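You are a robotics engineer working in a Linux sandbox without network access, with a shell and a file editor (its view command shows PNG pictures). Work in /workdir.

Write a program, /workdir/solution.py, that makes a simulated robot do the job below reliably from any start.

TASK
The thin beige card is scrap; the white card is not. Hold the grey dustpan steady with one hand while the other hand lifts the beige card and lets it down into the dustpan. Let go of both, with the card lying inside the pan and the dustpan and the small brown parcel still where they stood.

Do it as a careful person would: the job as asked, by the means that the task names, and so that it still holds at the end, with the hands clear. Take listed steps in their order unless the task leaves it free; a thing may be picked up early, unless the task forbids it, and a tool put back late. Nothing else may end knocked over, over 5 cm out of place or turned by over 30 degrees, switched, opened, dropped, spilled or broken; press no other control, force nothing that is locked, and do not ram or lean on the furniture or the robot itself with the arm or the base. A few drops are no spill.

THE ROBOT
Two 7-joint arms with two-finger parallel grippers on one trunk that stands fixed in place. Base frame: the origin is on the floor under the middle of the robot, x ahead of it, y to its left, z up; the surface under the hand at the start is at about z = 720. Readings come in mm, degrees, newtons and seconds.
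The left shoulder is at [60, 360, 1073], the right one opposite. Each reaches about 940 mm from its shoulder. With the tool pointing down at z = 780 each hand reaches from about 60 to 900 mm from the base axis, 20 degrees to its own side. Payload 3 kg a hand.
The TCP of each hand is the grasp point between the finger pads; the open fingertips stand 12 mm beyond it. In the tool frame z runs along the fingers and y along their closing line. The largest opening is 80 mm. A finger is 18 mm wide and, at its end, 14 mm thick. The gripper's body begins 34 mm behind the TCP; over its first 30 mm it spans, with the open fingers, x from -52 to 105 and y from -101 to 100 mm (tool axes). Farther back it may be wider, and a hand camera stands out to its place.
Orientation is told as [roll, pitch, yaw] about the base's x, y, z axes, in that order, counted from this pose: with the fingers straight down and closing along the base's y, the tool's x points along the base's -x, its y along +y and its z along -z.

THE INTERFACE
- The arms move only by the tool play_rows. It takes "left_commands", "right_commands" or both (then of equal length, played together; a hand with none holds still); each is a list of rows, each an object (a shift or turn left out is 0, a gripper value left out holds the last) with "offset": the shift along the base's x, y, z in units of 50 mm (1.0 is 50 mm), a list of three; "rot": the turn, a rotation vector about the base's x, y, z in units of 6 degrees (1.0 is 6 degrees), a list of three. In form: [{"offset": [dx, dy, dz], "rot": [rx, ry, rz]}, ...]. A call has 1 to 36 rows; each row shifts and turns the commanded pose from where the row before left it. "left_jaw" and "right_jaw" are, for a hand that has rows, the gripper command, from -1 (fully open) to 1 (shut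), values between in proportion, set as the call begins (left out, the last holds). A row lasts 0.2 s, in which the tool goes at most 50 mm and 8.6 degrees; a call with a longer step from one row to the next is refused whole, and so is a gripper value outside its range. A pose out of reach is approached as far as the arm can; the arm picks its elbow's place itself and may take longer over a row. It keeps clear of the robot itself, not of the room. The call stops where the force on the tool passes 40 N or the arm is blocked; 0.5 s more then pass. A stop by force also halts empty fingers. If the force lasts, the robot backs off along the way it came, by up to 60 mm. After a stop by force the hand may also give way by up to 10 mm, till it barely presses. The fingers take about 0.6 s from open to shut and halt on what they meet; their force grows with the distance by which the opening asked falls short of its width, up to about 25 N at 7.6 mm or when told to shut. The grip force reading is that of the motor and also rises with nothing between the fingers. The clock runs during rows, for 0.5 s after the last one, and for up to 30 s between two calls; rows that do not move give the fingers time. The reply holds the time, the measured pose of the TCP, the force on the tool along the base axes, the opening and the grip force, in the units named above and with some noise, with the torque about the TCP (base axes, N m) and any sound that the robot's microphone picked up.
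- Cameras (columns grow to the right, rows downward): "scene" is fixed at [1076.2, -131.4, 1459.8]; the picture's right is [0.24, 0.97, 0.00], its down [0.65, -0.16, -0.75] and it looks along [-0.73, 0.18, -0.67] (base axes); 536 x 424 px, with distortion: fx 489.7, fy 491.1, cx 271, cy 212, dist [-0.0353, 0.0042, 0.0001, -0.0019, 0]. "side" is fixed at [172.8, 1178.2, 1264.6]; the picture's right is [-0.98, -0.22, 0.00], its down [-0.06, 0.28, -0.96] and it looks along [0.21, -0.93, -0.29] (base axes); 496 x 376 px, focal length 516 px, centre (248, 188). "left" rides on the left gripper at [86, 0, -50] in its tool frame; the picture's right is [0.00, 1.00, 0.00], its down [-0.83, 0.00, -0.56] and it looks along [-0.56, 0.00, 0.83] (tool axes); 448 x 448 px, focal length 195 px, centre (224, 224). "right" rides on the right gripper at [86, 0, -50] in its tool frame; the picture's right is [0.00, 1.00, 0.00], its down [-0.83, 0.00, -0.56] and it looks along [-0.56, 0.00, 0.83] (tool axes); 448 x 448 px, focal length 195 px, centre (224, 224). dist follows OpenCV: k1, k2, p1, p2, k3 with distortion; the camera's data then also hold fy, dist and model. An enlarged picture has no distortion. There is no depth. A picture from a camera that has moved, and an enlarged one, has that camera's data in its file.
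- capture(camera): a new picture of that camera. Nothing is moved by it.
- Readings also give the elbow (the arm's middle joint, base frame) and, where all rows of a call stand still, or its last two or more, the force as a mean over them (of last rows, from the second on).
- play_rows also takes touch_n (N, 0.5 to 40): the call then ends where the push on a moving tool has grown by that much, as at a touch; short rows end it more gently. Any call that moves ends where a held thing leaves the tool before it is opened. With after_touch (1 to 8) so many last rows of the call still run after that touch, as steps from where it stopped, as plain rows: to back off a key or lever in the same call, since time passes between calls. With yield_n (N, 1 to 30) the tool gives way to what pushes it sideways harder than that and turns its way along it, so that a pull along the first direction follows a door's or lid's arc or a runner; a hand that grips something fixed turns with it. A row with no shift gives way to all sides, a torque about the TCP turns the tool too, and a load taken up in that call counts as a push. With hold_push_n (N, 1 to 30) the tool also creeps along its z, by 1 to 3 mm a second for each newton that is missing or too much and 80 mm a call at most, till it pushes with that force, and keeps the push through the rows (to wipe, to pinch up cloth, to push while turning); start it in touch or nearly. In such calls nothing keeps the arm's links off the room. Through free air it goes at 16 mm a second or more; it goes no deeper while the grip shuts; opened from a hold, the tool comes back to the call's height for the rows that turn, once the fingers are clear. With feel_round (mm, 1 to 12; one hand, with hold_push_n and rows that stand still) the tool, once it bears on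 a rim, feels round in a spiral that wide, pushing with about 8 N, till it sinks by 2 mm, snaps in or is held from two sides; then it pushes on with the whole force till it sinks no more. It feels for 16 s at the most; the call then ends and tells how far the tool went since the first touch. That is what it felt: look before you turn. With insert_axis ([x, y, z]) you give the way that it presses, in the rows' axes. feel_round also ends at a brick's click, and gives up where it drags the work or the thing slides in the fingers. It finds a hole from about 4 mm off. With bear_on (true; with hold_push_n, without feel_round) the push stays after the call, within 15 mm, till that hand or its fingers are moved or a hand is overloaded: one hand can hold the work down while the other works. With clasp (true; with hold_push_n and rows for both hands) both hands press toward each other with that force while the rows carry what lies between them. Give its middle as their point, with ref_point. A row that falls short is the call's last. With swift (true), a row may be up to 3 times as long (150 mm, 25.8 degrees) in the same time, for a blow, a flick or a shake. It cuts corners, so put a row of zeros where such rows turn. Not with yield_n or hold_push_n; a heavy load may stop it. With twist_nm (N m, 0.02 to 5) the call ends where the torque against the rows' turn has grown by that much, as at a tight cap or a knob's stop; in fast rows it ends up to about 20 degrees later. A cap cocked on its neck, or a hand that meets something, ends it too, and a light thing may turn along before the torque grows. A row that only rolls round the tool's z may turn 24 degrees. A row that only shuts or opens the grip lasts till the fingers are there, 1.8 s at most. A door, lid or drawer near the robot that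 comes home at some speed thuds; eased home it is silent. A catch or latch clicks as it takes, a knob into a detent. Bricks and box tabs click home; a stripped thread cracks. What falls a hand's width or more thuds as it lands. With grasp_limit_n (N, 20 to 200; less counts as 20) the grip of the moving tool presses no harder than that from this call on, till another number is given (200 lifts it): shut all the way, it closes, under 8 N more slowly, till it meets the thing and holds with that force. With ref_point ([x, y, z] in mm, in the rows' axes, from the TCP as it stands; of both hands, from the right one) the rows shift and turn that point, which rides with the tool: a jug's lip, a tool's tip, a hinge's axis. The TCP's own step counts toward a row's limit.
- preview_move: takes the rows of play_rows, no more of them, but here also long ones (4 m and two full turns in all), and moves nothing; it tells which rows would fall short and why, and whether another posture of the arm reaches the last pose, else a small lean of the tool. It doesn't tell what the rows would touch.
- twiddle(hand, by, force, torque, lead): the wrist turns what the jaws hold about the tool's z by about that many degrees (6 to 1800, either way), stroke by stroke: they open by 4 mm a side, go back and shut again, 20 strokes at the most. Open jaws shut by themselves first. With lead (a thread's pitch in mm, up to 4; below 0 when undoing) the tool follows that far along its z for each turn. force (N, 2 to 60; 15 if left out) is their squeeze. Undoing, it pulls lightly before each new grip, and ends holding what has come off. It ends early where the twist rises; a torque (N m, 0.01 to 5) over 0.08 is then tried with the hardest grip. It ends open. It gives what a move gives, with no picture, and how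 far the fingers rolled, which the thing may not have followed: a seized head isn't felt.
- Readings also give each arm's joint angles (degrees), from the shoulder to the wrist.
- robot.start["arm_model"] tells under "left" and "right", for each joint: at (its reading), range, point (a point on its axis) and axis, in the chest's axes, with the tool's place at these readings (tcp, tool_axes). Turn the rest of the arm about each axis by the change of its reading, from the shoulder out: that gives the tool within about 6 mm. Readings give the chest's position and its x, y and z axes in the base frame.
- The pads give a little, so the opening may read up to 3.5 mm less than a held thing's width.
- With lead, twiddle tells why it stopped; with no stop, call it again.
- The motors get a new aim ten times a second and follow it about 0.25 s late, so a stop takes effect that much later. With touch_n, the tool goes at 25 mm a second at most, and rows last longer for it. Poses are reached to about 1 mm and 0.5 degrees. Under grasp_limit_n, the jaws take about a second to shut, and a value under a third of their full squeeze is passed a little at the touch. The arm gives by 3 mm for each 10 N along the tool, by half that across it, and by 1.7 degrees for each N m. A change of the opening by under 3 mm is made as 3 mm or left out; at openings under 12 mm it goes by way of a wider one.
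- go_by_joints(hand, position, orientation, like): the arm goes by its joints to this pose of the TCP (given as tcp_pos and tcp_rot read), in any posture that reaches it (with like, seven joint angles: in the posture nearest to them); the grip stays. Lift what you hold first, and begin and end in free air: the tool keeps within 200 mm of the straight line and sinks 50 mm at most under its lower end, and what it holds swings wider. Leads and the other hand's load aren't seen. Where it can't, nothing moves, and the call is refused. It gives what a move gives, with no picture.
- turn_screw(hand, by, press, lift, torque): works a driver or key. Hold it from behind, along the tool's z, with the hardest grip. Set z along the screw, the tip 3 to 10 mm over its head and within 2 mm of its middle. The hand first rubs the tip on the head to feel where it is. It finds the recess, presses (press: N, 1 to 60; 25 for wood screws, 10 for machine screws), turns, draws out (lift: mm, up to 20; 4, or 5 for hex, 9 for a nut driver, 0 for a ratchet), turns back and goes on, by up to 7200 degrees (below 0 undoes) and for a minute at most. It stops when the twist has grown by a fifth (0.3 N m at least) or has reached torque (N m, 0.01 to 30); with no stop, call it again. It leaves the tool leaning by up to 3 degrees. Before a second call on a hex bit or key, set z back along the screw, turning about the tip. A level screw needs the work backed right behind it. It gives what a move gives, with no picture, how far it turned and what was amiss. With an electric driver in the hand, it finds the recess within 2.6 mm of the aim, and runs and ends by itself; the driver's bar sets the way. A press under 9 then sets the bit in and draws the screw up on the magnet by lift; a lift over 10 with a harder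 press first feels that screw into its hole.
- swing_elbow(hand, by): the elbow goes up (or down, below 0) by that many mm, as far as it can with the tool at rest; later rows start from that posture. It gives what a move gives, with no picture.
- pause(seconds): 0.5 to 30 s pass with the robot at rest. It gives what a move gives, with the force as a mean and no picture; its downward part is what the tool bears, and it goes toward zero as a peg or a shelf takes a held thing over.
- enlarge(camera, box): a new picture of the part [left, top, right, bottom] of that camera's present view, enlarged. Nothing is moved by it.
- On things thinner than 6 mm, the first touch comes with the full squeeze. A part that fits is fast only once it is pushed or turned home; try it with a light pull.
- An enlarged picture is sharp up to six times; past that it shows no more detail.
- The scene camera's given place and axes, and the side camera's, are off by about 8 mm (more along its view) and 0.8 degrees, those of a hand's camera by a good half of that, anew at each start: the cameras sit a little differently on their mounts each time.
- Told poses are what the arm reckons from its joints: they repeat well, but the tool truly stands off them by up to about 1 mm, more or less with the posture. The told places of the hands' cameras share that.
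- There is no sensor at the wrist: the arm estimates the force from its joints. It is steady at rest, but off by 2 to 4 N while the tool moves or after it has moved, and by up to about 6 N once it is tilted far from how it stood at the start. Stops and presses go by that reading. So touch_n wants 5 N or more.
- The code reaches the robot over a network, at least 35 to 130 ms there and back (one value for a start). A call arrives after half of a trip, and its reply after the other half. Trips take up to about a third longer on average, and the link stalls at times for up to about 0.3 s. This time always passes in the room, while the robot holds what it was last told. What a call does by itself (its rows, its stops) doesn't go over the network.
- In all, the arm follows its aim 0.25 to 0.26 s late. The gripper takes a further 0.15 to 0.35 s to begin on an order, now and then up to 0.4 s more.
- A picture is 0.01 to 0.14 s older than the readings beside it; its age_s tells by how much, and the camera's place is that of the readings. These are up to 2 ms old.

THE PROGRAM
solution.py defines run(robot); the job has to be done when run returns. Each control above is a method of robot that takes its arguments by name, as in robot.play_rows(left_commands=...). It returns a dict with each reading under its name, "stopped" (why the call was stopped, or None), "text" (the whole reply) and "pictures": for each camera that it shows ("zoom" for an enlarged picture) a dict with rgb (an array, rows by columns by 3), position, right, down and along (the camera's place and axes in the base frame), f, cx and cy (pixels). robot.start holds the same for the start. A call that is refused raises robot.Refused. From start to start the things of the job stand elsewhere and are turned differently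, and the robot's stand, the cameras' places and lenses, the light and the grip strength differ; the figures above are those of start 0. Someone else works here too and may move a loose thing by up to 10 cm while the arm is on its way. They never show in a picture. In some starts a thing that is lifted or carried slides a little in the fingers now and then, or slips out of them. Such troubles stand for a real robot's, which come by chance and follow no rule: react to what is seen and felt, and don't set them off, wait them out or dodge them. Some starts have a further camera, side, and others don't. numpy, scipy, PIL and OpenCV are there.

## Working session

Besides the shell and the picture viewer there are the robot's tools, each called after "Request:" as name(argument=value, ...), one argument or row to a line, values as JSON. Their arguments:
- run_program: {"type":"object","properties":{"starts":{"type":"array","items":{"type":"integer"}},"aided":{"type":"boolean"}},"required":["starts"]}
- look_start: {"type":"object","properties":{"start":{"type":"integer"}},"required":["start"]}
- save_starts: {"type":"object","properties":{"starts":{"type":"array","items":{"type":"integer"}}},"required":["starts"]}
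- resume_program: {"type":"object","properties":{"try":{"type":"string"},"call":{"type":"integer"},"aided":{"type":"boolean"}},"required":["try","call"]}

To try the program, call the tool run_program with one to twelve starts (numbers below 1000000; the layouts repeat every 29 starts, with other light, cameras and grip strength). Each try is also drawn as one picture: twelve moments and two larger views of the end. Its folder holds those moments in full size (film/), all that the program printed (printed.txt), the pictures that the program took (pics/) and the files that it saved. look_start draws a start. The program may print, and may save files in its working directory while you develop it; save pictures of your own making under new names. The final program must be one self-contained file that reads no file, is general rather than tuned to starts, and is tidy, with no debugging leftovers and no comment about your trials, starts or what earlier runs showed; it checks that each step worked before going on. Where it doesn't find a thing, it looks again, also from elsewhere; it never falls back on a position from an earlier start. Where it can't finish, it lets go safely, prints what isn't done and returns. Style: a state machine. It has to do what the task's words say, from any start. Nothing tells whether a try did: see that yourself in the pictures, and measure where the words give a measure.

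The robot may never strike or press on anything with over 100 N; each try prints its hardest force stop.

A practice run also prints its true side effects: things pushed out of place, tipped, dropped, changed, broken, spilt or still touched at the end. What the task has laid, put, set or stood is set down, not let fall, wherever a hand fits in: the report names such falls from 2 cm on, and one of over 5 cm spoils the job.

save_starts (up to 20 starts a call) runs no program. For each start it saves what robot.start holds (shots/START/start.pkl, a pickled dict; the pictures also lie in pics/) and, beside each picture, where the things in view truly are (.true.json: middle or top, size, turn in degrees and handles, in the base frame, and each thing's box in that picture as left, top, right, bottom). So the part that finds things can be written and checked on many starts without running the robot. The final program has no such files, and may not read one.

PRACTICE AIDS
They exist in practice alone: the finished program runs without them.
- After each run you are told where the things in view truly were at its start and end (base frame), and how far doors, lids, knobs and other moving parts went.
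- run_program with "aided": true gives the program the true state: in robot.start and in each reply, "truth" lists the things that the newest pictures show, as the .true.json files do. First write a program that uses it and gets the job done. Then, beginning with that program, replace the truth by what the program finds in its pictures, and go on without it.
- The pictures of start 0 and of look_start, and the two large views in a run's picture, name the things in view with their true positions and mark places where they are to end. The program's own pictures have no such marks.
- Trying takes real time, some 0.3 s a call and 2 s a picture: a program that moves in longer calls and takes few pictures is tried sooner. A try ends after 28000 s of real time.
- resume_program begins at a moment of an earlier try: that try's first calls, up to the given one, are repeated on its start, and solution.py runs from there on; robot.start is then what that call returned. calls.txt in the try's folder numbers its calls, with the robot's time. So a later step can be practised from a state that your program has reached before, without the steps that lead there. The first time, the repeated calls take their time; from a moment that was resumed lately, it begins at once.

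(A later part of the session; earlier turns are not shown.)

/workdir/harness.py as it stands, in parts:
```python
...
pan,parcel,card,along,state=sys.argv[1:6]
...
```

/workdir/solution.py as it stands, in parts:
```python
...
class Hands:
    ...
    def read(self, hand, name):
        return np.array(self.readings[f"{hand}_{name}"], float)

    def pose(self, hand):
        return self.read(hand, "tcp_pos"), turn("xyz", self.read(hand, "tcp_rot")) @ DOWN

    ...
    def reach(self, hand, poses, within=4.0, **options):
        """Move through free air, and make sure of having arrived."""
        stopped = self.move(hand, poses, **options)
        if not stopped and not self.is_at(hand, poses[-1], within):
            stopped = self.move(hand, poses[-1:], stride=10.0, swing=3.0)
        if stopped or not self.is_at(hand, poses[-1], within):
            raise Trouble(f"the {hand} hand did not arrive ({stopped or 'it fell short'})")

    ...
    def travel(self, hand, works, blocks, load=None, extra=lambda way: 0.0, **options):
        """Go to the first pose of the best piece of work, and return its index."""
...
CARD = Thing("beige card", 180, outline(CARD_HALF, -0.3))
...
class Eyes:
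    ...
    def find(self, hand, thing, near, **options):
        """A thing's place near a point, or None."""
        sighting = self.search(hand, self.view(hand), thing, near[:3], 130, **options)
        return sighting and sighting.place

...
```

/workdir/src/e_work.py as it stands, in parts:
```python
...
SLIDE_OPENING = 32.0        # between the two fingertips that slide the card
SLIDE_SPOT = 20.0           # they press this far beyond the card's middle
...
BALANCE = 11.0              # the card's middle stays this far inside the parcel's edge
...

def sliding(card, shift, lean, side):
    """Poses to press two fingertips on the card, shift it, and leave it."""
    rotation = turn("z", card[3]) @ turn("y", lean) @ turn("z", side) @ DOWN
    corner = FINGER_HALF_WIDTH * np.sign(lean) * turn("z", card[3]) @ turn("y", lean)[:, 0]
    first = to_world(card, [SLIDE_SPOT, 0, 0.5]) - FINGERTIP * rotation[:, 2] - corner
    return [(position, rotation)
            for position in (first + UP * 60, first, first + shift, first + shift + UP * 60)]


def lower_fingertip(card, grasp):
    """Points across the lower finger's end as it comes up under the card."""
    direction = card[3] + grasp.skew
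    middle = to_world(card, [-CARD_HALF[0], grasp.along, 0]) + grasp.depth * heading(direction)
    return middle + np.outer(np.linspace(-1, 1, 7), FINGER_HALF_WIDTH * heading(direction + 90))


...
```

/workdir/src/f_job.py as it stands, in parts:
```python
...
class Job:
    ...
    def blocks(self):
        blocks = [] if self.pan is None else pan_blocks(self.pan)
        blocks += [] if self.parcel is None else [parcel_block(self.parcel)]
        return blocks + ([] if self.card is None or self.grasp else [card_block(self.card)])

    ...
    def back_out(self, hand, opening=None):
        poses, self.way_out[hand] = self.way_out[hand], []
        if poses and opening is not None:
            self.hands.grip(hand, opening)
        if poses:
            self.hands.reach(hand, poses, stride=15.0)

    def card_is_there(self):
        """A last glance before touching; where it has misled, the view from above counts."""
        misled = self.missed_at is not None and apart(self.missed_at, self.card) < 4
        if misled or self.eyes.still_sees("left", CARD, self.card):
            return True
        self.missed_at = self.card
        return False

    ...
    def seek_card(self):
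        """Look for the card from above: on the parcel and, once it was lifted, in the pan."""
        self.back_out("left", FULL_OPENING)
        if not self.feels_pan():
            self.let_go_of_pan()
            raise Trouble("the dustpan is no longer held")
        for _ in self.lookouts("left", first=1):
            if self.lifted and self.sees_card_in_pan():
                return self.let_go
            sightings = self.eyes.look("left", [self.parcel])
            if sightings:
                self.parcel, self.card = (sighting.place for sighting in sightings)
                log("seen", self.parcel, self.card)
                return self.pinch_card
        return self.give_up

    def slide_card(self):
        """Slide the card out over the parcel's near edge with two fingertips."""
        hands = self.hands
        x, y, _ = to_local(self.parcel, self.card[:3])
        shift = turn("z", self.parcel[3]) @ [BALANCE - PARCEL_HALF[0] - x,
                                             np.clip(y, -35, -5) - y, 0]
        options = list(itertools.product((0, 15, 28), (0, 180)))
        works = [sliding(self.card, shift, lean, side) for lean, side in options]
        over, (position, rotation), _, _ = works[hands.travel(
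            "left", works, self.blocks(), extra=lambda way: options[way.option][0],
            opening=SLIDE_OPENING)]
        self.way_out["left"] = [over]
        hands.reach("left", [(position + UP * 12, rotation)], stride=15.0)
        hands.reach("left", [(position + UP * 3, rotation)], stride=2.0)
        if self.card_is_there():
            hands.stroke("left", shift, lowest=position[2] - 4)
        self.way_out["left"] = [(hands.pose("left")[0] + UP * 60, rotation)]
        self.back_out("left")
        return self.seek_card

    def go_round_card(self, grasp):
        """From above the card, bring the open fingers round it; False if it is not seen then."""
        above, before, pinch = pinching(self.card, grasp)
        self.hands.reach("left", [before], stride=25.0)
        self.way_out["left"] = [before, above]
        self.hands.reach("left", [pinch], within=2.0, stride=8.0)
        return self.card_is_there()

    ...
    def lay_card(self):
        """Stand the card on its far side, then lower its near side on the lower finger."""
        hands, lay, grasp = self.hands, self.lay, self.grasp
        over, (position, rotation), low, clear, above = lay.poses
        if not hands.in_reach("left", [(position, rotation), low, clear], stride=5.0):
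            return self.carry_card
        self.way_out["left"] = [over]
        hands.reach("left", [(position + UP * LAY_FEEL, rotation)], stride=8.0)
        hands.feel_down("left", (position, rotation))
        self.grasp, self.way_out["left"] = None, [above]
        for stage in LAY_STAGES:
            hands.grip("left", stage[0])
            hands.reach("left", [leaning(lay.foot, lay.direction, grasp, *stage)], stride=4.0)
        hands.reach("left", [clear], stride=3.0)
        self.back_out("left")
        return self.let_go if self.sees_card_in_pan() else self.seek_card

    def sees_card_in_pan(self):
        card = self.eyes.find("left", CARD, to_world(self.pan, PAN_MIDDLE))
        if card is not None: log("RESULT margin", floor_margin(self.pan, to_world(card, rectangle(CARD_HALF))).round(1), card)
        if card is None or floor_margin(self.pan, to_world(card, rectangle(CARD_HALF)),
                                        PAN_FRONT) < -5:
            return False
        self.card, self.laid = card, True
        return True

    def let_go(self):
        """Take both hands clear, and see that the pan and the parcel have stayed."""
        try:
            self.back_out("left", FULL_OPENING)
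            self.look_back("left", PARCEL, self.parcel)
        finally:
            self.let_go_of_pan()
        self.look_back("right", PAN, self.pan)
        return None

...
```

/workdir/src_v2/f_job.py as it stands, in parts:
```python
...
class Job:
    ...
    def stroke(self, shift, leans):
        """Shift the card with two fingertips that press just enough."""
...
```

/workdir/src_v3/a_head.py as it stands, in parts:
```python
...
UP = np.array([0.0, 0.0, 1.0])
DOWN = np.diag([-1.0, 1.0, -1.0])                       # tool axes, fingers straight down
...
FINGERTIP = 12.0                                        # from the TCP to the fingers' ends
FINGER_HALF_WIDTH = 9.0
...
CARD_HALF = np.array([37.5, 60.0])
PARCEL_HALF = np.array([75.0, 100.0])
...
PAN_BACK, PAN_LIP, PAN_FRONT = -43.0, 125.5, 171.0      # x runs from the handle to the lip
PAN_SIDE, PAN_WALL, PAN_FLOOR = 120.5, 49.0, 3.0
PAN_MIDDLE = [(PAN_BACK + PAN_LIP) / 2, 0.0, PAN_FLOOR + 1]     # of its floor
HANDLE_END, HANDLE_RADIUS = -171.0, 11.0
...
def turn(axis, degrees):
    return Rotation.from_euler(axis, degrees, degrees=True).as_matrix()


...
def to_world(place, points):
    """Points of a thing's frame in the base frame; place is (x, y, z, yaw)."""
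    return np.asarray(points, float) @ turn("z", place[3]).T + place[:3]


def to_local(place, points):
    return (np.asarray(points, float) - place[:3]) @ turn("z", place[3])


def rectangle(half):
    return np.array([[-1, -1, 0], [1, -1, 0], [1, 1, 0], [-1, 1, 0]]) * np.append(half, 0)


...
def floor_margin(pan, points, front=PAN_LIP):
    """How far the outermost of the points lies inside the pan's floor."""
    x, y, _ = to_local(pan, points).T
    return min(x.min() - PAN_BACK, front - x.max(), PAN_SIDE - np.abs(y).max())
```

```bash
cd /workdir && cat src/d_see.py; cat build.sh harness.py final.py; ls src
```

```text
# ---------------------------------------------------------------- seeing

STEP, RIDGE, ROUGH = range(3)       # an edge, a thin light line, and a rounded outline
SEARCH_CELL = 3.0
ENOUGH, GLIMPSE = 0.65, 0.45        # the share of a thing's edges to be met, near by and from afar
MOUNT_DOUBT = np.array([3.0, 3.0, 4.0, 0.35, 0.35, 0.35])   # of a camera's told place and axes
# Lightness and two hues, from the logarithms of red, green and blue.
SHADES = np.array([[0.3, 0.5, 0.2], [1.5, -1.5, 0.0], [0.0, 1.5, -1.5]], np.float32)
DARK_LEVEL = 12                     # added before the logarithm, against the grain
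GLARE = np.log(248 + DARK_LEVEL)    # the lightness at which the hues wash out


class Thing:
    """A thing's shape, as points along its edges."""

    def __init__(self, name, period, edges):
        self.name, self.period = name, period
        points, tangents, kinds = [], [], []
        for start, end, kind in edges:
            span = np.subtract(end, start)
            count = int(np.linalg.norm(span) / 6)
            points += list(start + np.outer((np.arange(count) + 1) / (count + 1), span))
            tangents += [span / np.linalg.norm(span)] * count
            kinds += [kind] * count
        self.points, self.tangents, self.kinds = map(np.array, (points, tangents, kinds))


def outline(half, z):
    corners = rectangle(half) + UP * z
    return [(corners[i - 1], corners[i], STEP) for i in range(4)]


def rim(x, y):
    return [x, y, wall_height(x) - 1.5]


# The edges lie as the cameras see them, which for rounded ones is a little inside the thing.
CARD = Thing("beige card", 180, outline(CARD_HALF, -0.3))
PARCEL = Thing("parcel", 180, outline(PARCEL_HALF - [0, 1], PARCEL_HEIGHT - 3) + [
    ([x, -PARCEL_HALF[1], PARCEL_HEIGHT - 1], [x, PARCEL_HALF[1], PARCEL_HEIGHT - 1], STEP)
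    for x in (-TAPE_HALF_WIDTH, TAPE_HALF_WIDTH)])
PAN = Thing("dustpan", 360, [
    (rim(PAN_BACK, -PAN_SIDE), rim(PAN_BACK, PAN_SIDE), RIDGE),
    *((rim(a, y), rim(b, y), RIDGE)
      for y in (-PAN_SIDE, PAN_SIDE) for a, b in ((PAN_BACK, 10), (10, 150))),
    ([PAN_LIP, -PAN_SIDE, PAN_FLOOR + 2], [PAN_LIP, PAN_SIDE, PAN_FLOOR + 2], STEP),
    ([PAN_FRONT, -PAN_SIDE, 0], [PAN_FRONT, PAN_SIDE, 0], STEP),
    *(([-160, y, handle_height(-160)], [-50, y, handle_height(-50)], ROUGH)
      for y in (-HANDLE_RADIUS, HANDLE_RADIUS))])

# A thing's place, its points whose edges were met, their pixels and normals, and their share.
Sighting = collections.namedtuple("Sighting", "view place points pixels normals support")


class View:
    """A picture and its camera; a mount is a correction of the camera's place and axes."""

    def __init__(self, picture):
        self.image = np.log(np.float32(picture["rgb"]) + DARK_LEVEL) @ SHADES.T
        self.position = np.array(picture["position"], float)
        self.axes = np.array([picture[name] for name in ("right", "down", "along")], float).T
        self.focal, self.centre = picture["f"], np.array([picture["cx"], picture["cy"]], float)
        self.size = np.array(self.image.shape[1::-1])

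    def project(self, mount, points):
        """Pixels of points, and the mm that a pixel spans there."""
        local = (((points - self.position) @ self.axes - mount[:3])
                 @ Rotation.from_rotvec(mount[3:], degrees=True).as_matrix())
        scale = np.maximum(local[..., 2], 1.0) / self.focal
        return local[..., :2] / scale[..., None] + self.centre, scale

    def shows(self, pixels, border=4):
        return ((pixels > border) & (pixels < self.size - border)).all(axis=-1)

    def sample(self, pixels):
        grid = np.float32(np.clip(pixels - 0.5, -1, self.size)).reshape(len(pixels), -1, 2)
        shades = cv2.remap(self.image, grid, None, cv2.INTER_LINEAR, None, cv2.BORDER_REPLICATE)
        return shades.reshape(pixels.shape[:-1] + (3,))

    def edge_map(self, mount, centre, cells):
        """Edges in a level plane, seen from above: their strength, at twice their angle."""
        ticks = (np.arange(4 * cells + 2) - 2 * cells - 0.5) * SEARCH_CELL / 2
        points = centre + np.stack(np.meshgrid(ticks, ticks, [0.0], indexing="ij"), -1)[:, :, 0]
        pixels = self.project(mount, points)[0]
        plane = cv2.GaussianBlur(self.sample(pixels), (0, 0), 0.7)
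        slopes = np.gradient(plane, axis=0) + 1j * np.gradient(plane, axis=1)
        edges = (slopes ** 2).sum(axis=-1) * self.shows(pixels)
        edges /= np.abs(edges) + 0.04 ** 2
        pair = cv2.GaussianBlur(np.dstack([edges.real, edges.imag]), (0, 0), 1.2)
        pair = cv2.resize(pair, (2 * cells + 1,) * 2, interpolation=cv2.INTER_AREA)
        return pair[..., 0] + 1j * pair[..., 1]

    def candidates(self, mount, thing, centre, reach, count):
        """The places within reach of a centre at which the thing's edges match best."""
        points, tangents = thing.points[::2], thing.tangents[::2]
        inner = int(reach / SEARCH_CELL)
        border = int(np.linalg.norm(points[:, :2], axis=1).max() / SEARCH_CELL) + 1
        levels = np.round(points[:, 2] / 10) * 10
        maps = {level: self.edge_map(mount, centre + UP * level, inner + border)
                for level in set(levels)}
        yaws = np.arange(-thing.period / 2, thing.period / 2, 2.5)
        size = 2 * inner + 1
        scores = np.zeros((len(yaws), size, size), np.float32)
        for score, yaw in zip(scores, yaws):
            cells = np.round(points @ turn("z", yaw).T / SEARCH_CELL).astype(int) + border
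            angles = np.radians(yaw) + np.arctan2(tangents[:, 1], tangents[:, 0])
            for (i, j, _), level, phase in zip(cells, levels, np.exp(-2j * angles)):
                score -= (maps[level][i:i + size, j:j + size] * np.complex64(phase)).real
        best, best_yaw = scores.max(axis=0), yaws[scores.argmax(axis=0)]
        for _ in range(count):
            i, j = np.unravel_index(best.argmax(), best.shape)
            shift = SEARCH_CELL * np.array([i - inner, j - inner, 0])
            yield np.append(centre + shift, best_yaw[i, j])
            best[max(i - 2, 0):i + 3, max(j - 2, 0):j + 3] = -np.inf

    def sight(self, mount, thing, place, reach, hidden=None):
        """Meet the thing's edges within reach of where they would be at a place."""
        points = to_world(place, thing.points)
        pixels, scale = self.project(mount, points)
        ahead = self.project(mount, to_world(place, thing.points + thing.tangents))[0] - pixels
        ahead /= np.linalg.norm(ahead, axis=1, keepdims=True) + 1e-9
        normals = ahead @ [[0, 1], [-1, 0]]
        due = thing.kinds != ROUGH
        if hidden is not None:
            due &= outside(hidden, CARD_HALF, points) > 3
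        pitch = np.maximum(0.5, 0.35 / scale)
        offsets = np.arange(-24, 25) * pitch[:, None]
        grid = (pixels[:, None, None] + offsets[..., None, None] * normals[:, None, None]
                + np.arange(-4, 5)[:, None] * (pitch[:, None] * ahead)[:, None, None])
        profile = self.sample(grid).mean(axis=2)
        sharp, wide = (np.linalg.norm(np.roll(profile, k, 1) - np.roll(profile, -k, 1), axis=2)
                       for k in (2, 6))
        light = profile[..., 0]
        left, right = np.roll(light, 5, 1), np.roll(light, -5, 1)
        ridges = thing.kinds[:, None] == RIDGE
        response = np.where(ridges, light - (left + right) / 2, sharp)
        clarity = np.where(ridges, 2 * (light - np.maximum(left, right)),
                           np.minimum(1.3 * sharp, wide))
        distance = offsets * scale[:, None]
        window = np.exp(-0.5 * (distance / np.maximum(reach, scale[:, None])) ** 2)
        peaks = (response >= np.roll(response, 1, 1)) & (response > np.roll(response, -1, 1))
        k = 6 + (response * window * peaks)[:, 6:-6].argmax(axis=1)
        rows = np.arange(len(k))
        before, top, after = (response[rows, k + d] for d in (-1, 0, 1))
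        fine = np.clip((after - before) / (2 * np.maximum(2 * top - before - after, 1e-6)), -1, 1)
        found = offsets[rows, k] + fine * pitch
        met = due & self.shows(pixels) & peaks[rows, k] & (top > 0.06)
        close = met & (np.abs(found) < np.maximum(1.0, 1.0 / scale))
        support = (np.clip(clarity[rows, k] / 0.1 - 0.8, 0, 1)[close].sum()
                   / max((due & self.shows(pixels)).sum(), 0.7 * due.sum()))
        return Sighting(self, place, thing.points[met], (pixels + found[:, None] * normals)[met],
                        normals[met], support)


def misfit(sighting, mount, place):
    pixels, scale = sighting.view.project(mount, to_world(place, sighting.points))
    return ((pixels - sighting.pixels) * sighting.normals).sum(axis=1) * scale


def adjust(mount, sightings, doubt):
    """The mount and the places that best explain each thing's list of sightings."""
    places = np.array([some[-1].place for some in sightings])

    def unpack(values):
        shifts = np.insert(values[6:].reshape(-1, 3), 2, 0.0, axis=1)
        return mount + values[:6] * doubt, list(places + shifts)

    def residuals(values, slack):
        moved, spots = unpack(values)
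        misfits = np.concatenate([misfit(sighting, moved, spot)
                                  for spot, some in zip(spots, sightings) for sighting in some])
        robust = np.sign(misfits) * slack * np.sqrt(np.log1p((misfits / slack) ** 2))
        return np.concatenate([robust / 1.2, values[:6], values[6:] / 30])

    values = np.zeros(6 + 3 * len(places))
    for slack in (5.0, 0.6) if len(sightings[0]) > 1 else (0.6,):
        values = least_squares(residuals, values, args=(slack,), max_nfev=15).x
    return unpack(values)


class Eyes:
    """Finds the things by their edges in the pictures of the two hand cameras."""

    def __init__(self, robot):
        self.robot = robot
        self.mounts = {hand: np.zeros(6) for hand in ("left", "right")}
        self.doubts = {hand: MOUNT_DOUBT for hand in ("left", "right")}

    def view(self, hand):
        return View(self.robot.capture(camera=hand)["pictures"][hand])

    def fit(self, hand, view, thing, place, hidden=None):
        """Refine a place, and meet the thing's edges there."""
        mount = self.mounts[hand]
        for reach in (4.0, 2.5, 1.5):
            sighting = view.sight(mount, thing, place, reach, hidden)
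            mount, (place,) = adjust(self.mounts[hand], [[sighting]], self.doubts[hand])
        return view.sight(mount, thing, place, 2.5, hidden)

    def is_beige(self, hand, sighting):
        """Whether a card is yellowish and less red than the parcel, or too bright to tell."""
        grid = [[x, y, 0] for x in np.linspace(-30, 30, 7) for y in np.linspace(-52, 52, 9)]
        pixels = sighting.view.project(self.mounts[hand], to_world(sighting.place, grid))[0]
        light, red, yellow = sighting.view.sample(pixels[None])[0].T
        beige = (yellow > 0.07) & (red > -0.08) & (red < 0.7 * yellow)
        return np.mean(beige | (light > GLARE)) > 0.45

    def search(self, hand, view, thing, centre, reach, hidden=None, guesses=(), enough=ENOUGH):
        """The best sighting of a thing within reach of a centre, or None."""
        places = [*guesses, *view.candidates(self.mounts[hand], thing, centre, reach, 6)]
        sightings = [self.fit(hand, view, thing, place, hidden) for place in places]
        log("  search", thing.name, [(round(s.support, 2), s.place[[0, 1, 3]]) for s in sorted(sightings, key=lambda s: -s.support)[:2]])
        return max((sighting for sighting in sightings if sighting.support > enough
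                    and (thing is not CARD or self.is_beige(hand, sighting))),
                   key=lambda sighting: sighting.support, default=None)

    def look(self, hand, parcel_guesses=()):
        """Sightings of what is on a hand's side: the pan, or the parcel and the card on it."""
        view = self.view(hand)
        centre = np.array([450.0, 270.0 if hand == "left" else -270.0, TABLE_Z])
        if hand == "right":
            pan = self.search(hand, view, PAN, centre, 250)
            return pan and [pan]
        card = self.search(hand, view, CARD, centre + UP * (PARCEL_HEIGHT + 0.5), 250)
        parcel = card and self.search(hand, view, PARCEL, np.append(card.place[:2], TABLE_Z),
                                      PARCEL_HALF.max() + 20, card.place, parcel_guesses)
        if parcel and outside(parcel.place, PARCEL_HALF, card.place[:3]) < 5:
            return [parcel, card]
        return None

    def survey(self, hand, lookouts):
        """Places of what is seen alike from two lookouts; they show how the camera sits, too."""
        before = None
        for _ in lookouts:
            now = self.look(hand)
            if before and now and all(apart(a.place, b.place) < 25 for a, b in zip(before, now)):
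                self.mounts[hand], places = adjust(np.zeros(6), list(zip(before, now)), MOUNT_DOUBT)
                self.doubts[hand] = MOUNT_DOUBT / 5
                log("mount", hand, self.mounts[hand], *places)
                return places
            before = now or before
        return None

    def find(self, hand, thing, near, **options):
        """A thing's place near a point, or None."""
        sighting = self.search(hand, self.view(hand), thing, near[:3], 130, **options)
        return sighting and sighting.place

    def still_sees(self, hand, thing, place):
        sighting = self.fit(hand, self.view(hand), thing, place)
        log("  still", thing.name, round(sighting.support, 2), sighting.place - place)
        return sighting.support > ENOUGH and apart(sighting.place, place) < 6

    def sees_held_card(self, hand, pose):
        """Whether a card shows as a light line between the dark pads of the shut fingers."""
        pads = np.array([[[FINGER_HALF_WIDTH, y, z] for y in np.linspace(-6, 6, 25)]
                         for z in range(8)])
        view = self.view(hand)
        pixels = view.project(self.mounts[hand], pose[0] + pads @ pose[1].T)[0]
        log("  held", np.ptp(view.sample(pixels)[..., 0].mean(axis=0)).round(2))
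        return np.ptp(view.sample(pixels)[..., 0].mean(axis=0)) > 0.35
cat src/a_head.py src/b_kin.py src/c_hands.py src/x_dev.py src/d_see.py src/e_work.py src/f_job.py > solution.py
# usage: python3 harness.py try_dir first_state  -> solution.py that resumes the job in that state
import sys,subprocess,pickle
subprocess.run(['sh','build.sh'])
pan,parcel,card,along,state=sys.argv[1:6]
open('solution.py','a').write(f'''

def run(robot):
    robot.start.setdefault("arm_model", {pickle.load(open("shots/0/start.pkl","rb"))["arm_model"]!r})
    job = Job(robot)
    job.pan, job.parcel, job.card = np.array({pan},float), np.array({parcel},float), np.array({card},float)
    job.hold = next(holds()); job.grasp = Grasp({along}, 0.0, 22.0); job.lifted = True
    p, r = job.hands.pose("right"); job.way_out["right"] = [(p + UP * 55, r), (p + UP * 150 + 60 * heading(0), r)]
    job.survey = job.{state}
    job.run()
''')
import re
parts=[open(f'src/{n}.py').read().strip('\n') for n in 'a_head b_kin c_hands d_see e_work f_job'.split()]
text='\n\n\n'.join(parts)+'\n'
text=''.join(l for l in text.splitlines(True) if not re.match(r'\s*(if .*: )?log\(',l))
text=text.replace('''except self.robot.Refused as refusal:
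            return False''','''except self.robot.Refused:
            return False''')
open('solution.py','w').write(text)
for i,l in enumerate(text.splitlines(),1):
    if len(l)>100: print('long',i,len(l))
    if re.search(r'(?<!np\.)\blog\(',l): print('log',i)
import ast,collections
tree=ast.parse(text)
names=collections.Counter(re.findall(r'[A-Za-z_]\w*',text))
for n in ast.walk(tree):
    if isinstance(n,(ast.FunctionDef,ast.ClassDef)) and names[n.name]<2: print('unused',n.name)
    if isinstance(n,ast.Name) and isinstance(n.ctx,ast.Store) and names[n.id]<2 and n.id!='_': print('unused',n.id)
    if isinstance(n,ast.FunctionDef):
        st={x.id for x in ast.walk(n) if isinstance(x,ast.Name) and isinstance(x.ctx,ast.Store)}|{a.arg for a in n.args.args}
        ld={x.id for x in ast.walk(n) if isinstance(x,ast.Name) and isinstance(x.ctx,ast.Load)}
        for u in st-ld-{'_','self'}: print('unused local',n.name,u)
print(len(text.splitlines()),'lines')
a_head.py
b_kin.py
c_hands.py
d_see.py
d_truth.py
e_work.py
f_job.py
x_dev.py
x_prev.py
```

```bash
cd /workdir && for s in 285 302; do echo == $s; grep -n -i -B3 -A14 "left the tool" runs/034_start$s/calls.txt | cut -c1-200 | head -40; wc -l runs/034_start$s/calls.txt; ls runs/034_start$s runs/034_start$s/pics | head -60; done; cat src/x_dev.py; cat src/b_kin.py
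```

```text
== 285
74 runs/034_start285/calls.txt
runs/034_start285:
calls.txt
film
film.png
pics
printed.txt
solution.py

runs/034_start285/pics:
000_left.json
000_left.png
000_right.json
000_right.png
000_scene.json
000_scene.png
000_side.json
000_side.png
003_left.json
003_left.png
007_left.json
007_left.png
010_right.json
010_right.png
014_right.json
014_right.png
018_left.json
018_left.png
020_left.json
020_left.png
023_left.json
023_left.png
029_left.json
029_left.png
036_left.json
036_left.png
047_left.json
047_left.png
053_left.json
053_left.png
057_left.json
057_left.png
061_left.json
061_left.png
067_left.json
067_left.png
068_left.json
068_left.png
072_left.json
072_left.png
073_left.json
073_left.png
076_left.json
076_left.png
077_left.json
077_left.png
081_left.json
081_left.png
082_left.json
082_left.png
085_left.json
== 302
60 runs/034_start302/calls.txt
runs/034_start302:
calls.txt
film
film.png
pics
printed.txt
solution.py

runs/034_start302/pics:
000_left.json
000_left.png
000_right.json
000_right.png
000_scene.json
000_scene.png
000_side.json
000_side.png
003_left.json
003_left.png
007_left.json
007_left.png
010_right.json
010_right.png
014_right.json
014_right.png
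018_left.json
018_left.png
020_left.json
020_left.png
023_left.json
023_left.png
029_left.json
029_left.png
035_left.json
035_left.png
046_left.json
046_left.png
052_left.json
052_left.png
056_left.json
056_left.png
060_left.json
060_left.png
065_left.json
065_left.png
068_left.json
068_left.png
074_right.json
074_right.png
_log=open('log.txt','w',buffering=1)
np.set_printoptions(precision=1,suppress=True,linewidth=200)
def log(*a): print(*a,file=_log)

# ---------------------------------------------------------------- arms and clearance

# Balls (x, y, z, radius) that cover the gripper and its camera, in tool axes.
HAND_BALLS = np.array(
    [[0, y, -66, 32] for y in (-70, -35, 0, 35, 70)]
    + [[0, y, -48, 14] for y in (-87, 87)]
    + [[0, y, -125, 36] for y in (-50, 50)]
    + [[0, 0, z, 50] for z in (-135, -190, -240)]
    + [[-32, 0, -56, 22], [55, 0, -72, 20], [88, 0, -56, 24]], float)
FINGER_BALLS = np.array([[0, y, z, 12] for y in (-47, 47) for z in (0, -22)], float)


class Arm:
    """Kinematics of one arm, for many postures at a time."""

    def __init__(self, start, hand):
        model = start["arm_model"][hand]
        chest, axes = np.array(start["chest position"]), np.array(start["chest axes"])
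        self.mirror = -1 if hand == "left" else 1
        self.zero = np.array(model["at"])
        self.low, self.high = np.array(model["range"]).T
        self.points = np.array(model["point"]) @ axes + chest
        self.axes = np.array(model["axis"]) @ axes
        self.axes /= np.linalg.norm(self.axes, axis=1, keepdims=True)
        self.cross = [np.cross(np.eye(3), axis) for axis in self.axes]
        self.tcp = np.array(model["tcp"]) @ axes + chest
        self.tool = Rotation.from_matrix((np.array(model["tool_axes"]) @ axes).T).as_matrix()

    def forward(self, joints):
        """TCP, tool axes, joint points and joint axes."""
        angles = np.radians(joints - self.zero)[:, :, None, None]
        rot, shift = np.tile(np.eye(3), (len(joints), 1, 1)), np.zeros((len(joints), 3))
        points, axes = [], []
        for i, (point, cross) in enumerate(zip(self.points, self.cross)):
            points.append(rot @ point + shift)
            axes.append(rot @ self.axes[i])
            rot = rot @ (np.eye(3) + np.sin(angles[:, i]) * cross
                         + (1 - np.cos(angles[:, i])) * (cross @ cross))
            shift = points[-1] - rot @ point
        return rot @ self.tcp + shift, rot @ self.tool, np.stack(points, 1), np.stack(axes, 1)

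    def follow(self, joints, positions, rotations):
        """Joints after a short step of the tool, by the least motion, and the miss in mm."""
        for _ in range(3):
            tcp, tool, points, axes = self.forward(joints)
            twist = Rotation.from_matrix(rotations @ tool.transpose(0, 2, 1)).as_rotvec()
            error = np.hstack([(positions - tcp) / 300, twist])
            jacobian = np.concatenate([np.cross(axes, tcp[:, None] - points) / 300, axes], 2)
            free = np.ones(joints.shape + (1,))
            for _ in range(2):
                part = jacobian * free
                square = part.transpose(0, 2, 1) @ part + 1e-3 * np.eye(6)
                step = np.degrees(part @ np.linalg.solve(square, error[..., None]))[..., 0]
                free[(joints + step < self.low + 3) | (joints + step > self.high - 3)] = 0
            joints = np.clip(joints + np.clip(step, -20, 20), self.low + 3, self.high - 3)
        return joints, 300 * np.linalg.norm(error, axis=1)

    def slack(self, joints):
        return np.minimum(joints - self.low, self.high - joints).min(axis=1)

    def balls(self, joints):
        """Balls that cover the arm: its upper part, its forearm and hand, and its fingers."""
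        tcp, tool, points, axes = self.forward(joints)
        shoulder, upper, elbow, wrist = (points[:, i] for i in (0, 2, 3, 4))
        fore = axes[:, 4] * np.sign(np.sum(axes[:, 4] * (elbow - wrist), 1, keepdims=True))

        def group(balls):
            return np.stack([np.c_[centre, np.full(len(joints), r)] for centre, r in balls], 1)

        def carried(balls):
            return group([(tcp + tool @ ball[:3], ball[3]) for ball in balls])

        trunk = group([(shoulder - UP * d, r) for d, r in ((100, 62), (190, 66), (280, 78))]
                      + [(shoulder + axes[:, 1] * d, 62) for d in (-55, 55)]
                      + [(shoulder + (upper - shoulder) * k, 62) for k in (0.35, 0.6, 0.85)])
        forearm = group([(elbow + axes[:, 3] * d, 60) for d in (-55, 55)]
                        + [(wrist + fore * d, 58) for d in (310, 250)]
                        + [(wrist + fore * d + axes[:, 5] * s * self.mirror, r) for d, s, r in
                           ((195, 35, 50), (135, 75, 38), (70, 80, 40), (0, 70, 48), (0, 5, 52))])
        return trunk, np.concatenate([forearm, carried(HAND_BALLS)], 1), carried(FINGER_BALLS)


def ball_gap(some, others):
    """Least distance between two sets of balls, for each posture."""
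    a, b = some[..., :3], others[..., :3].swapaxes(-1, -2)
    squares = (a ** 2).sum(-1, keepdims=True) - 2 * a @ b + (b ** 2).sum(-2, keepdims=True)
    gaps = np.sqrt(np.abs(squares)) - some[..., :, None, 3] - others[..., None, :, 3]
    return gaps.min(axis=(-1, -2))


def block(place, low, high):
    """An obstacle: a box between two corners, in a thing's frame."""
    low, high = np.array(low, float), np.array(high, float)
    return to_world(place, (low + high) / 2), turn("z", place[3]), (high - low) / 2


def block_gap(balls, blocks):
    least = np.full(len(balls), np.inf)
    for centre, axes, half in blocks:
        over = np.abs((balls[..., :3] - centre) @ axes) - half
        distance = np.linalg.norm(np.maximum(over, 0), axis=-1) + np.minimum(over.max(-1), 0)
        least = np.minimum(least, (distance - balls[..., 3]).min(axis=1))
    return least


def pan_blocks(pan):
    blocks = [block(pan, [PAN_BACK - 2, -PAN_SIDE, 0], [PAN_BACK + 8, PAN_SIDE, PAN_WALL]),
              block(pan, [HANDLE_END, -HANDLE_RADIUS, 30], [PAN_BACK, HANDLE_RADIUS, 64])]
    for side, x in itertools.product((-PAN_SIDE, PAN_SIDE), (10, 50, 90, 130)):
        blocks.append(block(pan, [PAN_BACK, side - 2, 0], [x + 40, side + 2, wall_height(x)]))
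    return blocks


def parcel_block(parcel):
    return block(parcel, [*-PARCEL_HALF, 0], [*PARCEL_HALF, PARCEL_HEIGHT + 1])


def card_block(card):
    return block(card, [*-CARD_HALF, -1], [*CARD_HALF, 1])


def steps_between(start, end, stride, swing):
    """How many steps lead from pose to pose, and the whole turn as a rotation vector."""
    twist = Rotation.from_matrix(end[1] @ start[1].T).as_rotvec(degrees=True)
    count = max(np.linalg.norm(end[0] - start[0]) / stride, np.linalg.norm(twist) / swing, 1)
    return int(np.ceil(count)), twist


def rows_between(start, poses, stride, swing):
    """Rows that go straight from pose to pose, by at most stride mm and swing degrees each."""
    rows = []
    for pose in poses:
        count, twist = steps_between(start, pose, stride, swing)
        rows += [{"offset": ((pose[0] - start[0]) / count / 50).tolist(),
                  "rot": (twist / count / 6).tolist()}] * count
        start = pose
    return rows


def rehearse(arm, joints, routes):
    """Yield the joints step by step along routes of equally many poses, and which ones fail."""
    joints = np.broadcast_to(joints, (len(routes), 7))
    poses = list(zip(*arm.forward(joints)[:2]))
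    for goals in zip(*routes):
        counts, twists = zip(*(steps_between(a, b, 35, 10) for a, b in zip(poses, goals)))
        p0, r0 = (np.array(part) for part in zip(*poses))
        p1 = np.array([goal[0] for goal in goals])
        for share in np.linspace(0, 1, max(counts) + 1)[1:]:
            turned = Rotation.from_rotvec(np.array(twists) * share, degrees=True).as_matrix()
            joints, miss = arm.follow(joints, p0 + (p1 - p0) * share, turned @ r0)
            yield joints, miss > 12
        poses = goals


def rehearse_by_joints(arm, start, goals):
    """The same for moves by the joints, in which the tool may not stray or sink far."""
    first, last = arm.forward(start[None])[0], arm.forward(goals)[0]
    for share in np.linspace(0, 1, 16)[1:]:
        joints = start + (goals - start) * share
        tcp = arm.forward(joints)[0]
        strayed = np.linalg.norm(tcp - first - (last - first) * share, axis=1)
        yield joints, (strayed > 180) | (tcp[:, 2] < np.minimum(first, last)[:, 2] - 40)
```

```bash
cd /workdir && for s in 285 302; do echo == $s; tail -32 runs/034_start$s/calls.txt | cut -c1-160; done; ls runs/034_start285/pics | tail -12
```

```text
== 285
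43 80.3 s play_rows
44 82.1 s play_rows
45 82.2 s capture
46 85.5 s preview_move
47 90.6 s play_rows
48 90.8 s capture
49 92.6 s play_rows
50 92.9 s preview_move
51 100.7 s play_rows
52 101.7 s play_rows
53 101.8 s capture
54 102.2 s capture
55 102.7 s preview_move
56 106.3 s play_rows
57 106.4 s capture
58 106.7 s capture
59 107.2 s preview_move
60 110.3 s play_rows
61 110.4 s capture
62 110.7 s capture
63 111.1 s preview_move
64 113.9 s play_rows
65 114.1 s capture
66 114.3 s capture
67 114.9 s preview_move
68 118.5 s play_rows
69 118.6 s capture
70 121.1 s play_rows
71 124.1 s play_rows
72 125.8 s go_by_joints
73 127.1 s play_rows
74 127.2 s capture
== 302
29 51.4 s capture
30 54.3 s play_rows
31 56.7 s play_rows
32 59.5 s play_rows
33 62.1 s play_rows
34 63.9 s play_rows
35 64.1 s preview_move
36 66.9 s play_rows
37 67.0 s capture
38 67.7 s preview_move
39 70.5 s play_rows
40 72.1 s play_rows
41 73.7 s play_rows
42 73.8 s capture
43 76.5 s play_rows
44 78.3 s play_rows
45 78.4 s capture
46 81.8 s preview_move
47 85.8 s play_rows
48 85.9 s capture
49 87.7 s play_rows
50 88.0 s preview_move
51 92.0 s play_rows
52 92.1 s capture
53 92.5 s preview_move
54 93.7 s play_rows
55 93.8 s capture
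56 96.3 s play_rows
57 99.3 s play_rows
58 101.2 s go_by_joints
59 102.6 s play_rows
60 102.7 s capture
076_left.json
076_left.png
077_left.json
077_left.png
081_left.json
081_left.png
082_left.json
082_left.png
085_left.json
085_left.png
091_right.json
091_right.png
```

```bash
cd /workdir && python3 -c "
from PIL import Image
a=Image.open('runs/034_start285/pics/072_left.png'); b=Image.open('runs/034_start302/pics/068_left.png'); c=Image.open('runs/034_start285/pics/076_left.png'); d=Image.open('runs/034_start285/pics/085_left.png')
W=Image.new('RGB',(1344,1344))
for i,im in enumerate((a,b,c,d)): W.paste(im.resize((672,672),Image.LANCZOS),((i%2)*672,(i//2)*672))
W.save('/tmp/v.png')"
```

```text
(no output)
```

View /tmp/v.png

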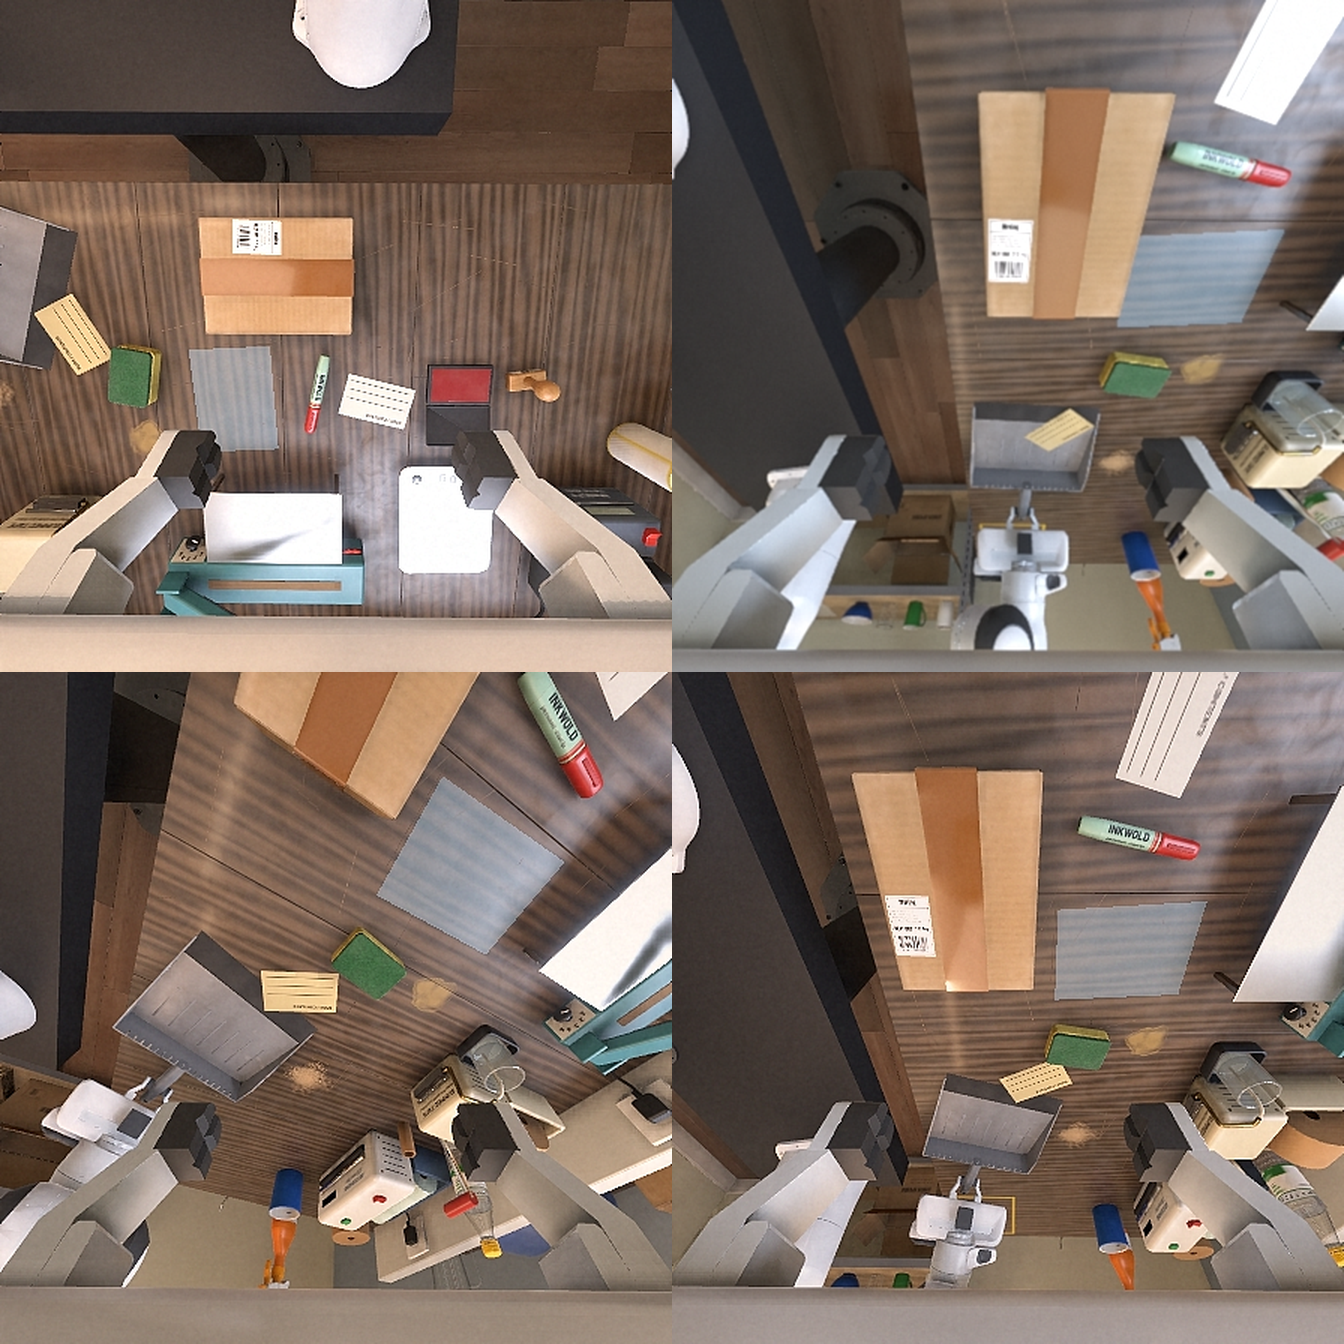

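```bash
cd /workdir && cp -r src src_c && python3 - <<'EOF'
import re
p='src/e_work.py'; s=open(p).read()
old=s[s.index('def sliding('):s.index('def lower_fingertip')]
new='''def sliding(spot, yaw, shift, lean):
    """Poses to press two fingertips on a spot of the card, shift it, and leave it."""
    rotation = turn("z", yaw) @ turn("y", lean) @ DOWN
    corner = FINGER_HALF_WIDTH * np.sign(lean) * turn("z", yaw) @ turn("y", lean)[:, 0]
    first = spot - FINGERTIP * rotation[:, 2] - corner
    return [(position, rotation)
            for position in (first + UP * 60, first, first + shift, first + shift + UP * 60)]


'''
s=s.replace(old,new); open(p,'w').write(s)

p='src/f_job.py'; s=open(p).read()
old=s[s.index('    def slide_card('):s.index('    def go_round_card')]
new='''    def push_card(self, spot, shift, slants, leeway):
        """Shift the card with two fingertips on a spot of it, whose height has some leeway."""
        hands = self.hands
        works = [sliding(spot, yaw, shift, lean) for yaw, lean in slants]
        over, (position, rotation), _, _ = works[hands.travel(
            "left", works, self.blocks(), extra=lambda way: abs(slants[way.option][1]),
            opening=SLIDE_OPENING)]
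        self.way_out["left"] = [over]
        hands.reach("left", [(position + UP * 12, rotation)], stride=15.0)
        hands.reach("left", [(position + UP * leeway, rotation)], stride=2.0)
        if self.card_is_there():
            hands.stroke("left", shift, lowest=position[2] - leeway - 1)
        self.way_out["left"] = [(hands.pose("left")[0] + UP * 60, rotation)]
        self.back_out("left")

    def slide_card(self):
        """Slide the card out over the parcel's near edge."""
        x, y, _ = to_local(self.parcel, self.card[:3])
        shift = turn("z", self.parcel[3]) @ [BALANCE - PARCEL_HALF[0] - x,
                                             np.clip(y, -35, -5) - y, 0]
        slants = [(self.card[3] + side, sign * lean)
                  for lean in (0, 15, 28) for side, sign in ((0, 1), (180, -1))]
        self.push_card(to_world(self.card, [SLIDE_SPOT, 0, 0.5]), shift, slants, 3.0)
        return self.seek_card

'''
s=s.replace(old,new)
old=s[s.index('    def sees_card_in_pan('):s.index('    def let_go(self)')]
new='''    def look_into_pan(self):
        """The next state for a card that is seen in the pan or on its lip, or None."""
        card = self.eyes.find("left", CARD, to_world(self.pan, PAN_MOUTH))
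        if card is None:
            return None
        corners = to_world(card, rectangle(CARD_HALF))
        log("RESULT margin", floor_margin(self.pan, corners).round(1), card, to_local(self.pan, corners).tolist())
        self.card, self.laid = card, floor_margin(self.pan, corners) > -5
        if self.laid:
            return self.let_go
        on_lip = max(floor_margin(self.pan, corner[None], PAN_FRONT) for corner in corners) > 0
        return self.sweep_card if on_lip else None

    def sweep_card(self):
        """Slide a card that has come to lie on the pan's lip in to its floor."""
        y = to_local(self.pan, self.card[:3])[1]
        shift = to_world(self.pan, np.add(PAN_MIDDLE, [0, np.clip(y, -25, 25), 0])) - self.card[:3]
        slants = list(itertools.product(self.pan[3] + np.arange(0, 360, 45), (-20, 0, 20)))
        self.push_card(self.card[:3], shift, slants, 5.0)
        return self.look_into_pan() or self.seek_card

'''
s=s.replace(old,new)
s=s.replace('''            if self.lifted and self.sees_card_in_pan():
                return self.let_go
''','''            if self.lifted and (state := self.look_into_pan()):
                return state
''')
s=s.replace("return self.let_go if self.sees_card_in_pan() else self.seek_card","return self.look_into_pan() or self.seek_card")
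open(p,'w').write(s)
p='src/a_head.py'; s=open(p).read()
s=s.replace('''HANDLE_END,''','''PAN_MOUTH = [PAN_LIP - 15, 0.0, PAN_FLOOR + 1]
HANDLE_END,''',1)
open(p,'w').write(s)
EOF
python3 --version; python3 harness.py "[387,-291,720,71]" "[400,250,720,0]" "[340,200,821,20]" 0 recover; python3 -c "import ast;ast.parse(open('/workdir/solution.py').read())"
```

```text
Python 3.13.15
```

Request:
resume_program(
  try="034_start285",
  call=47,
)

```text
start 285: the program ran to its end; ended at 1058 s after 624 calls; force stops 7, the hardest at 40 N; side effects: none; picture: runs/035_start285/film.png
truly, at the start (base frame, mm): dustpan middle [385.0, -291.0, 752.0], turned 71.0 degrees; contents card middle [350.0, 244.0, 820.0], turned -90.0 degrees; sponge middle [560.0, -10.0, 736.0]; small parcel middle [400.0, 250.0, 770.0], turned -90.0 degrees; polythene sleeve middle [610.0, 150.0, 720.0], its own corners [[511.0, 215.0, 720.0], [519.0, 75.0, 720.0], [709.0, 85.0, 720.0], [701.0, 225.0, 720.0]], 100% lying open; red-ink marker pen middle [585.0, 298.0, 730.0], turned 168.0 degrees; marker cap middle [637.0, 287.0, 731.0], turned 168.0 degrees; cushion machine switch middle [845.0, -420.0, 844.0], turned to -10.0 degrees (shut -10.0, open 10.0); cotton wick middle [835.0, -56.0, 783.0]; tape dispenser lever middle [880.0, -240.0, 888.0], turned to -0.0 degrees (shut 0.0, open 65.0); water pot middle [835.0, -46.0, 766.0], turned -90.0 degrees
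truly, at the end (base frame, mm): dustpan middle [384.0, -296.0, 752.0], turned 71.0 degrees; contents card middle [537.0, -135.0, 724.0], turned -140.0 degrees; small parcel middle [400.0, 250.0, 770.0], turned -90.0 degrees; red-ink marker pen middle [585.0, 298.0, 730.0], turned 168.0 degrees; marker cap middle [637.0, 287.0, 731.0], turned 168.0 degrees; polythene sleeve middle [610.0, 150.0, 720.0], its own corners [[511.0, 215.0, 720.0], [519.0, 75.0, 720.0], [709.0, 85.0, 720.0], [701.0, 225.0, 720.0]], 100% lying open; contents card middle [610.0, 400.0, 720.0], turned -104.0 degrees; sponge middle [560.0, -10.0, 736.0]
truly, parts that move: cushion machine switch turns from -10 (shut) to 10 (open) degrees: -10 at the start, -10 to -10 on the way, -10 at the end; tape dispenser lever turns from 0 (shut) to 65 (open) degrees: -0 at the start, -0 to -0 on the way, -0 at the end; third bench drawer slides from 0 (shut) to 320 (open) mm: 0 at the start, 0 to 0 on the way, 0 at the end; second bench drawer slides from 0 (shut) to 320 (open) mm: 0 at the start, 0 to 0 on the way, 0 at the end; sealer timer dial turns from 0 (shut) to 120 (open) degrees: 0 at the start, 0 to 0 on the way, 0 at the end
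Not done: the beige card is not seen lying in the dustpan
```

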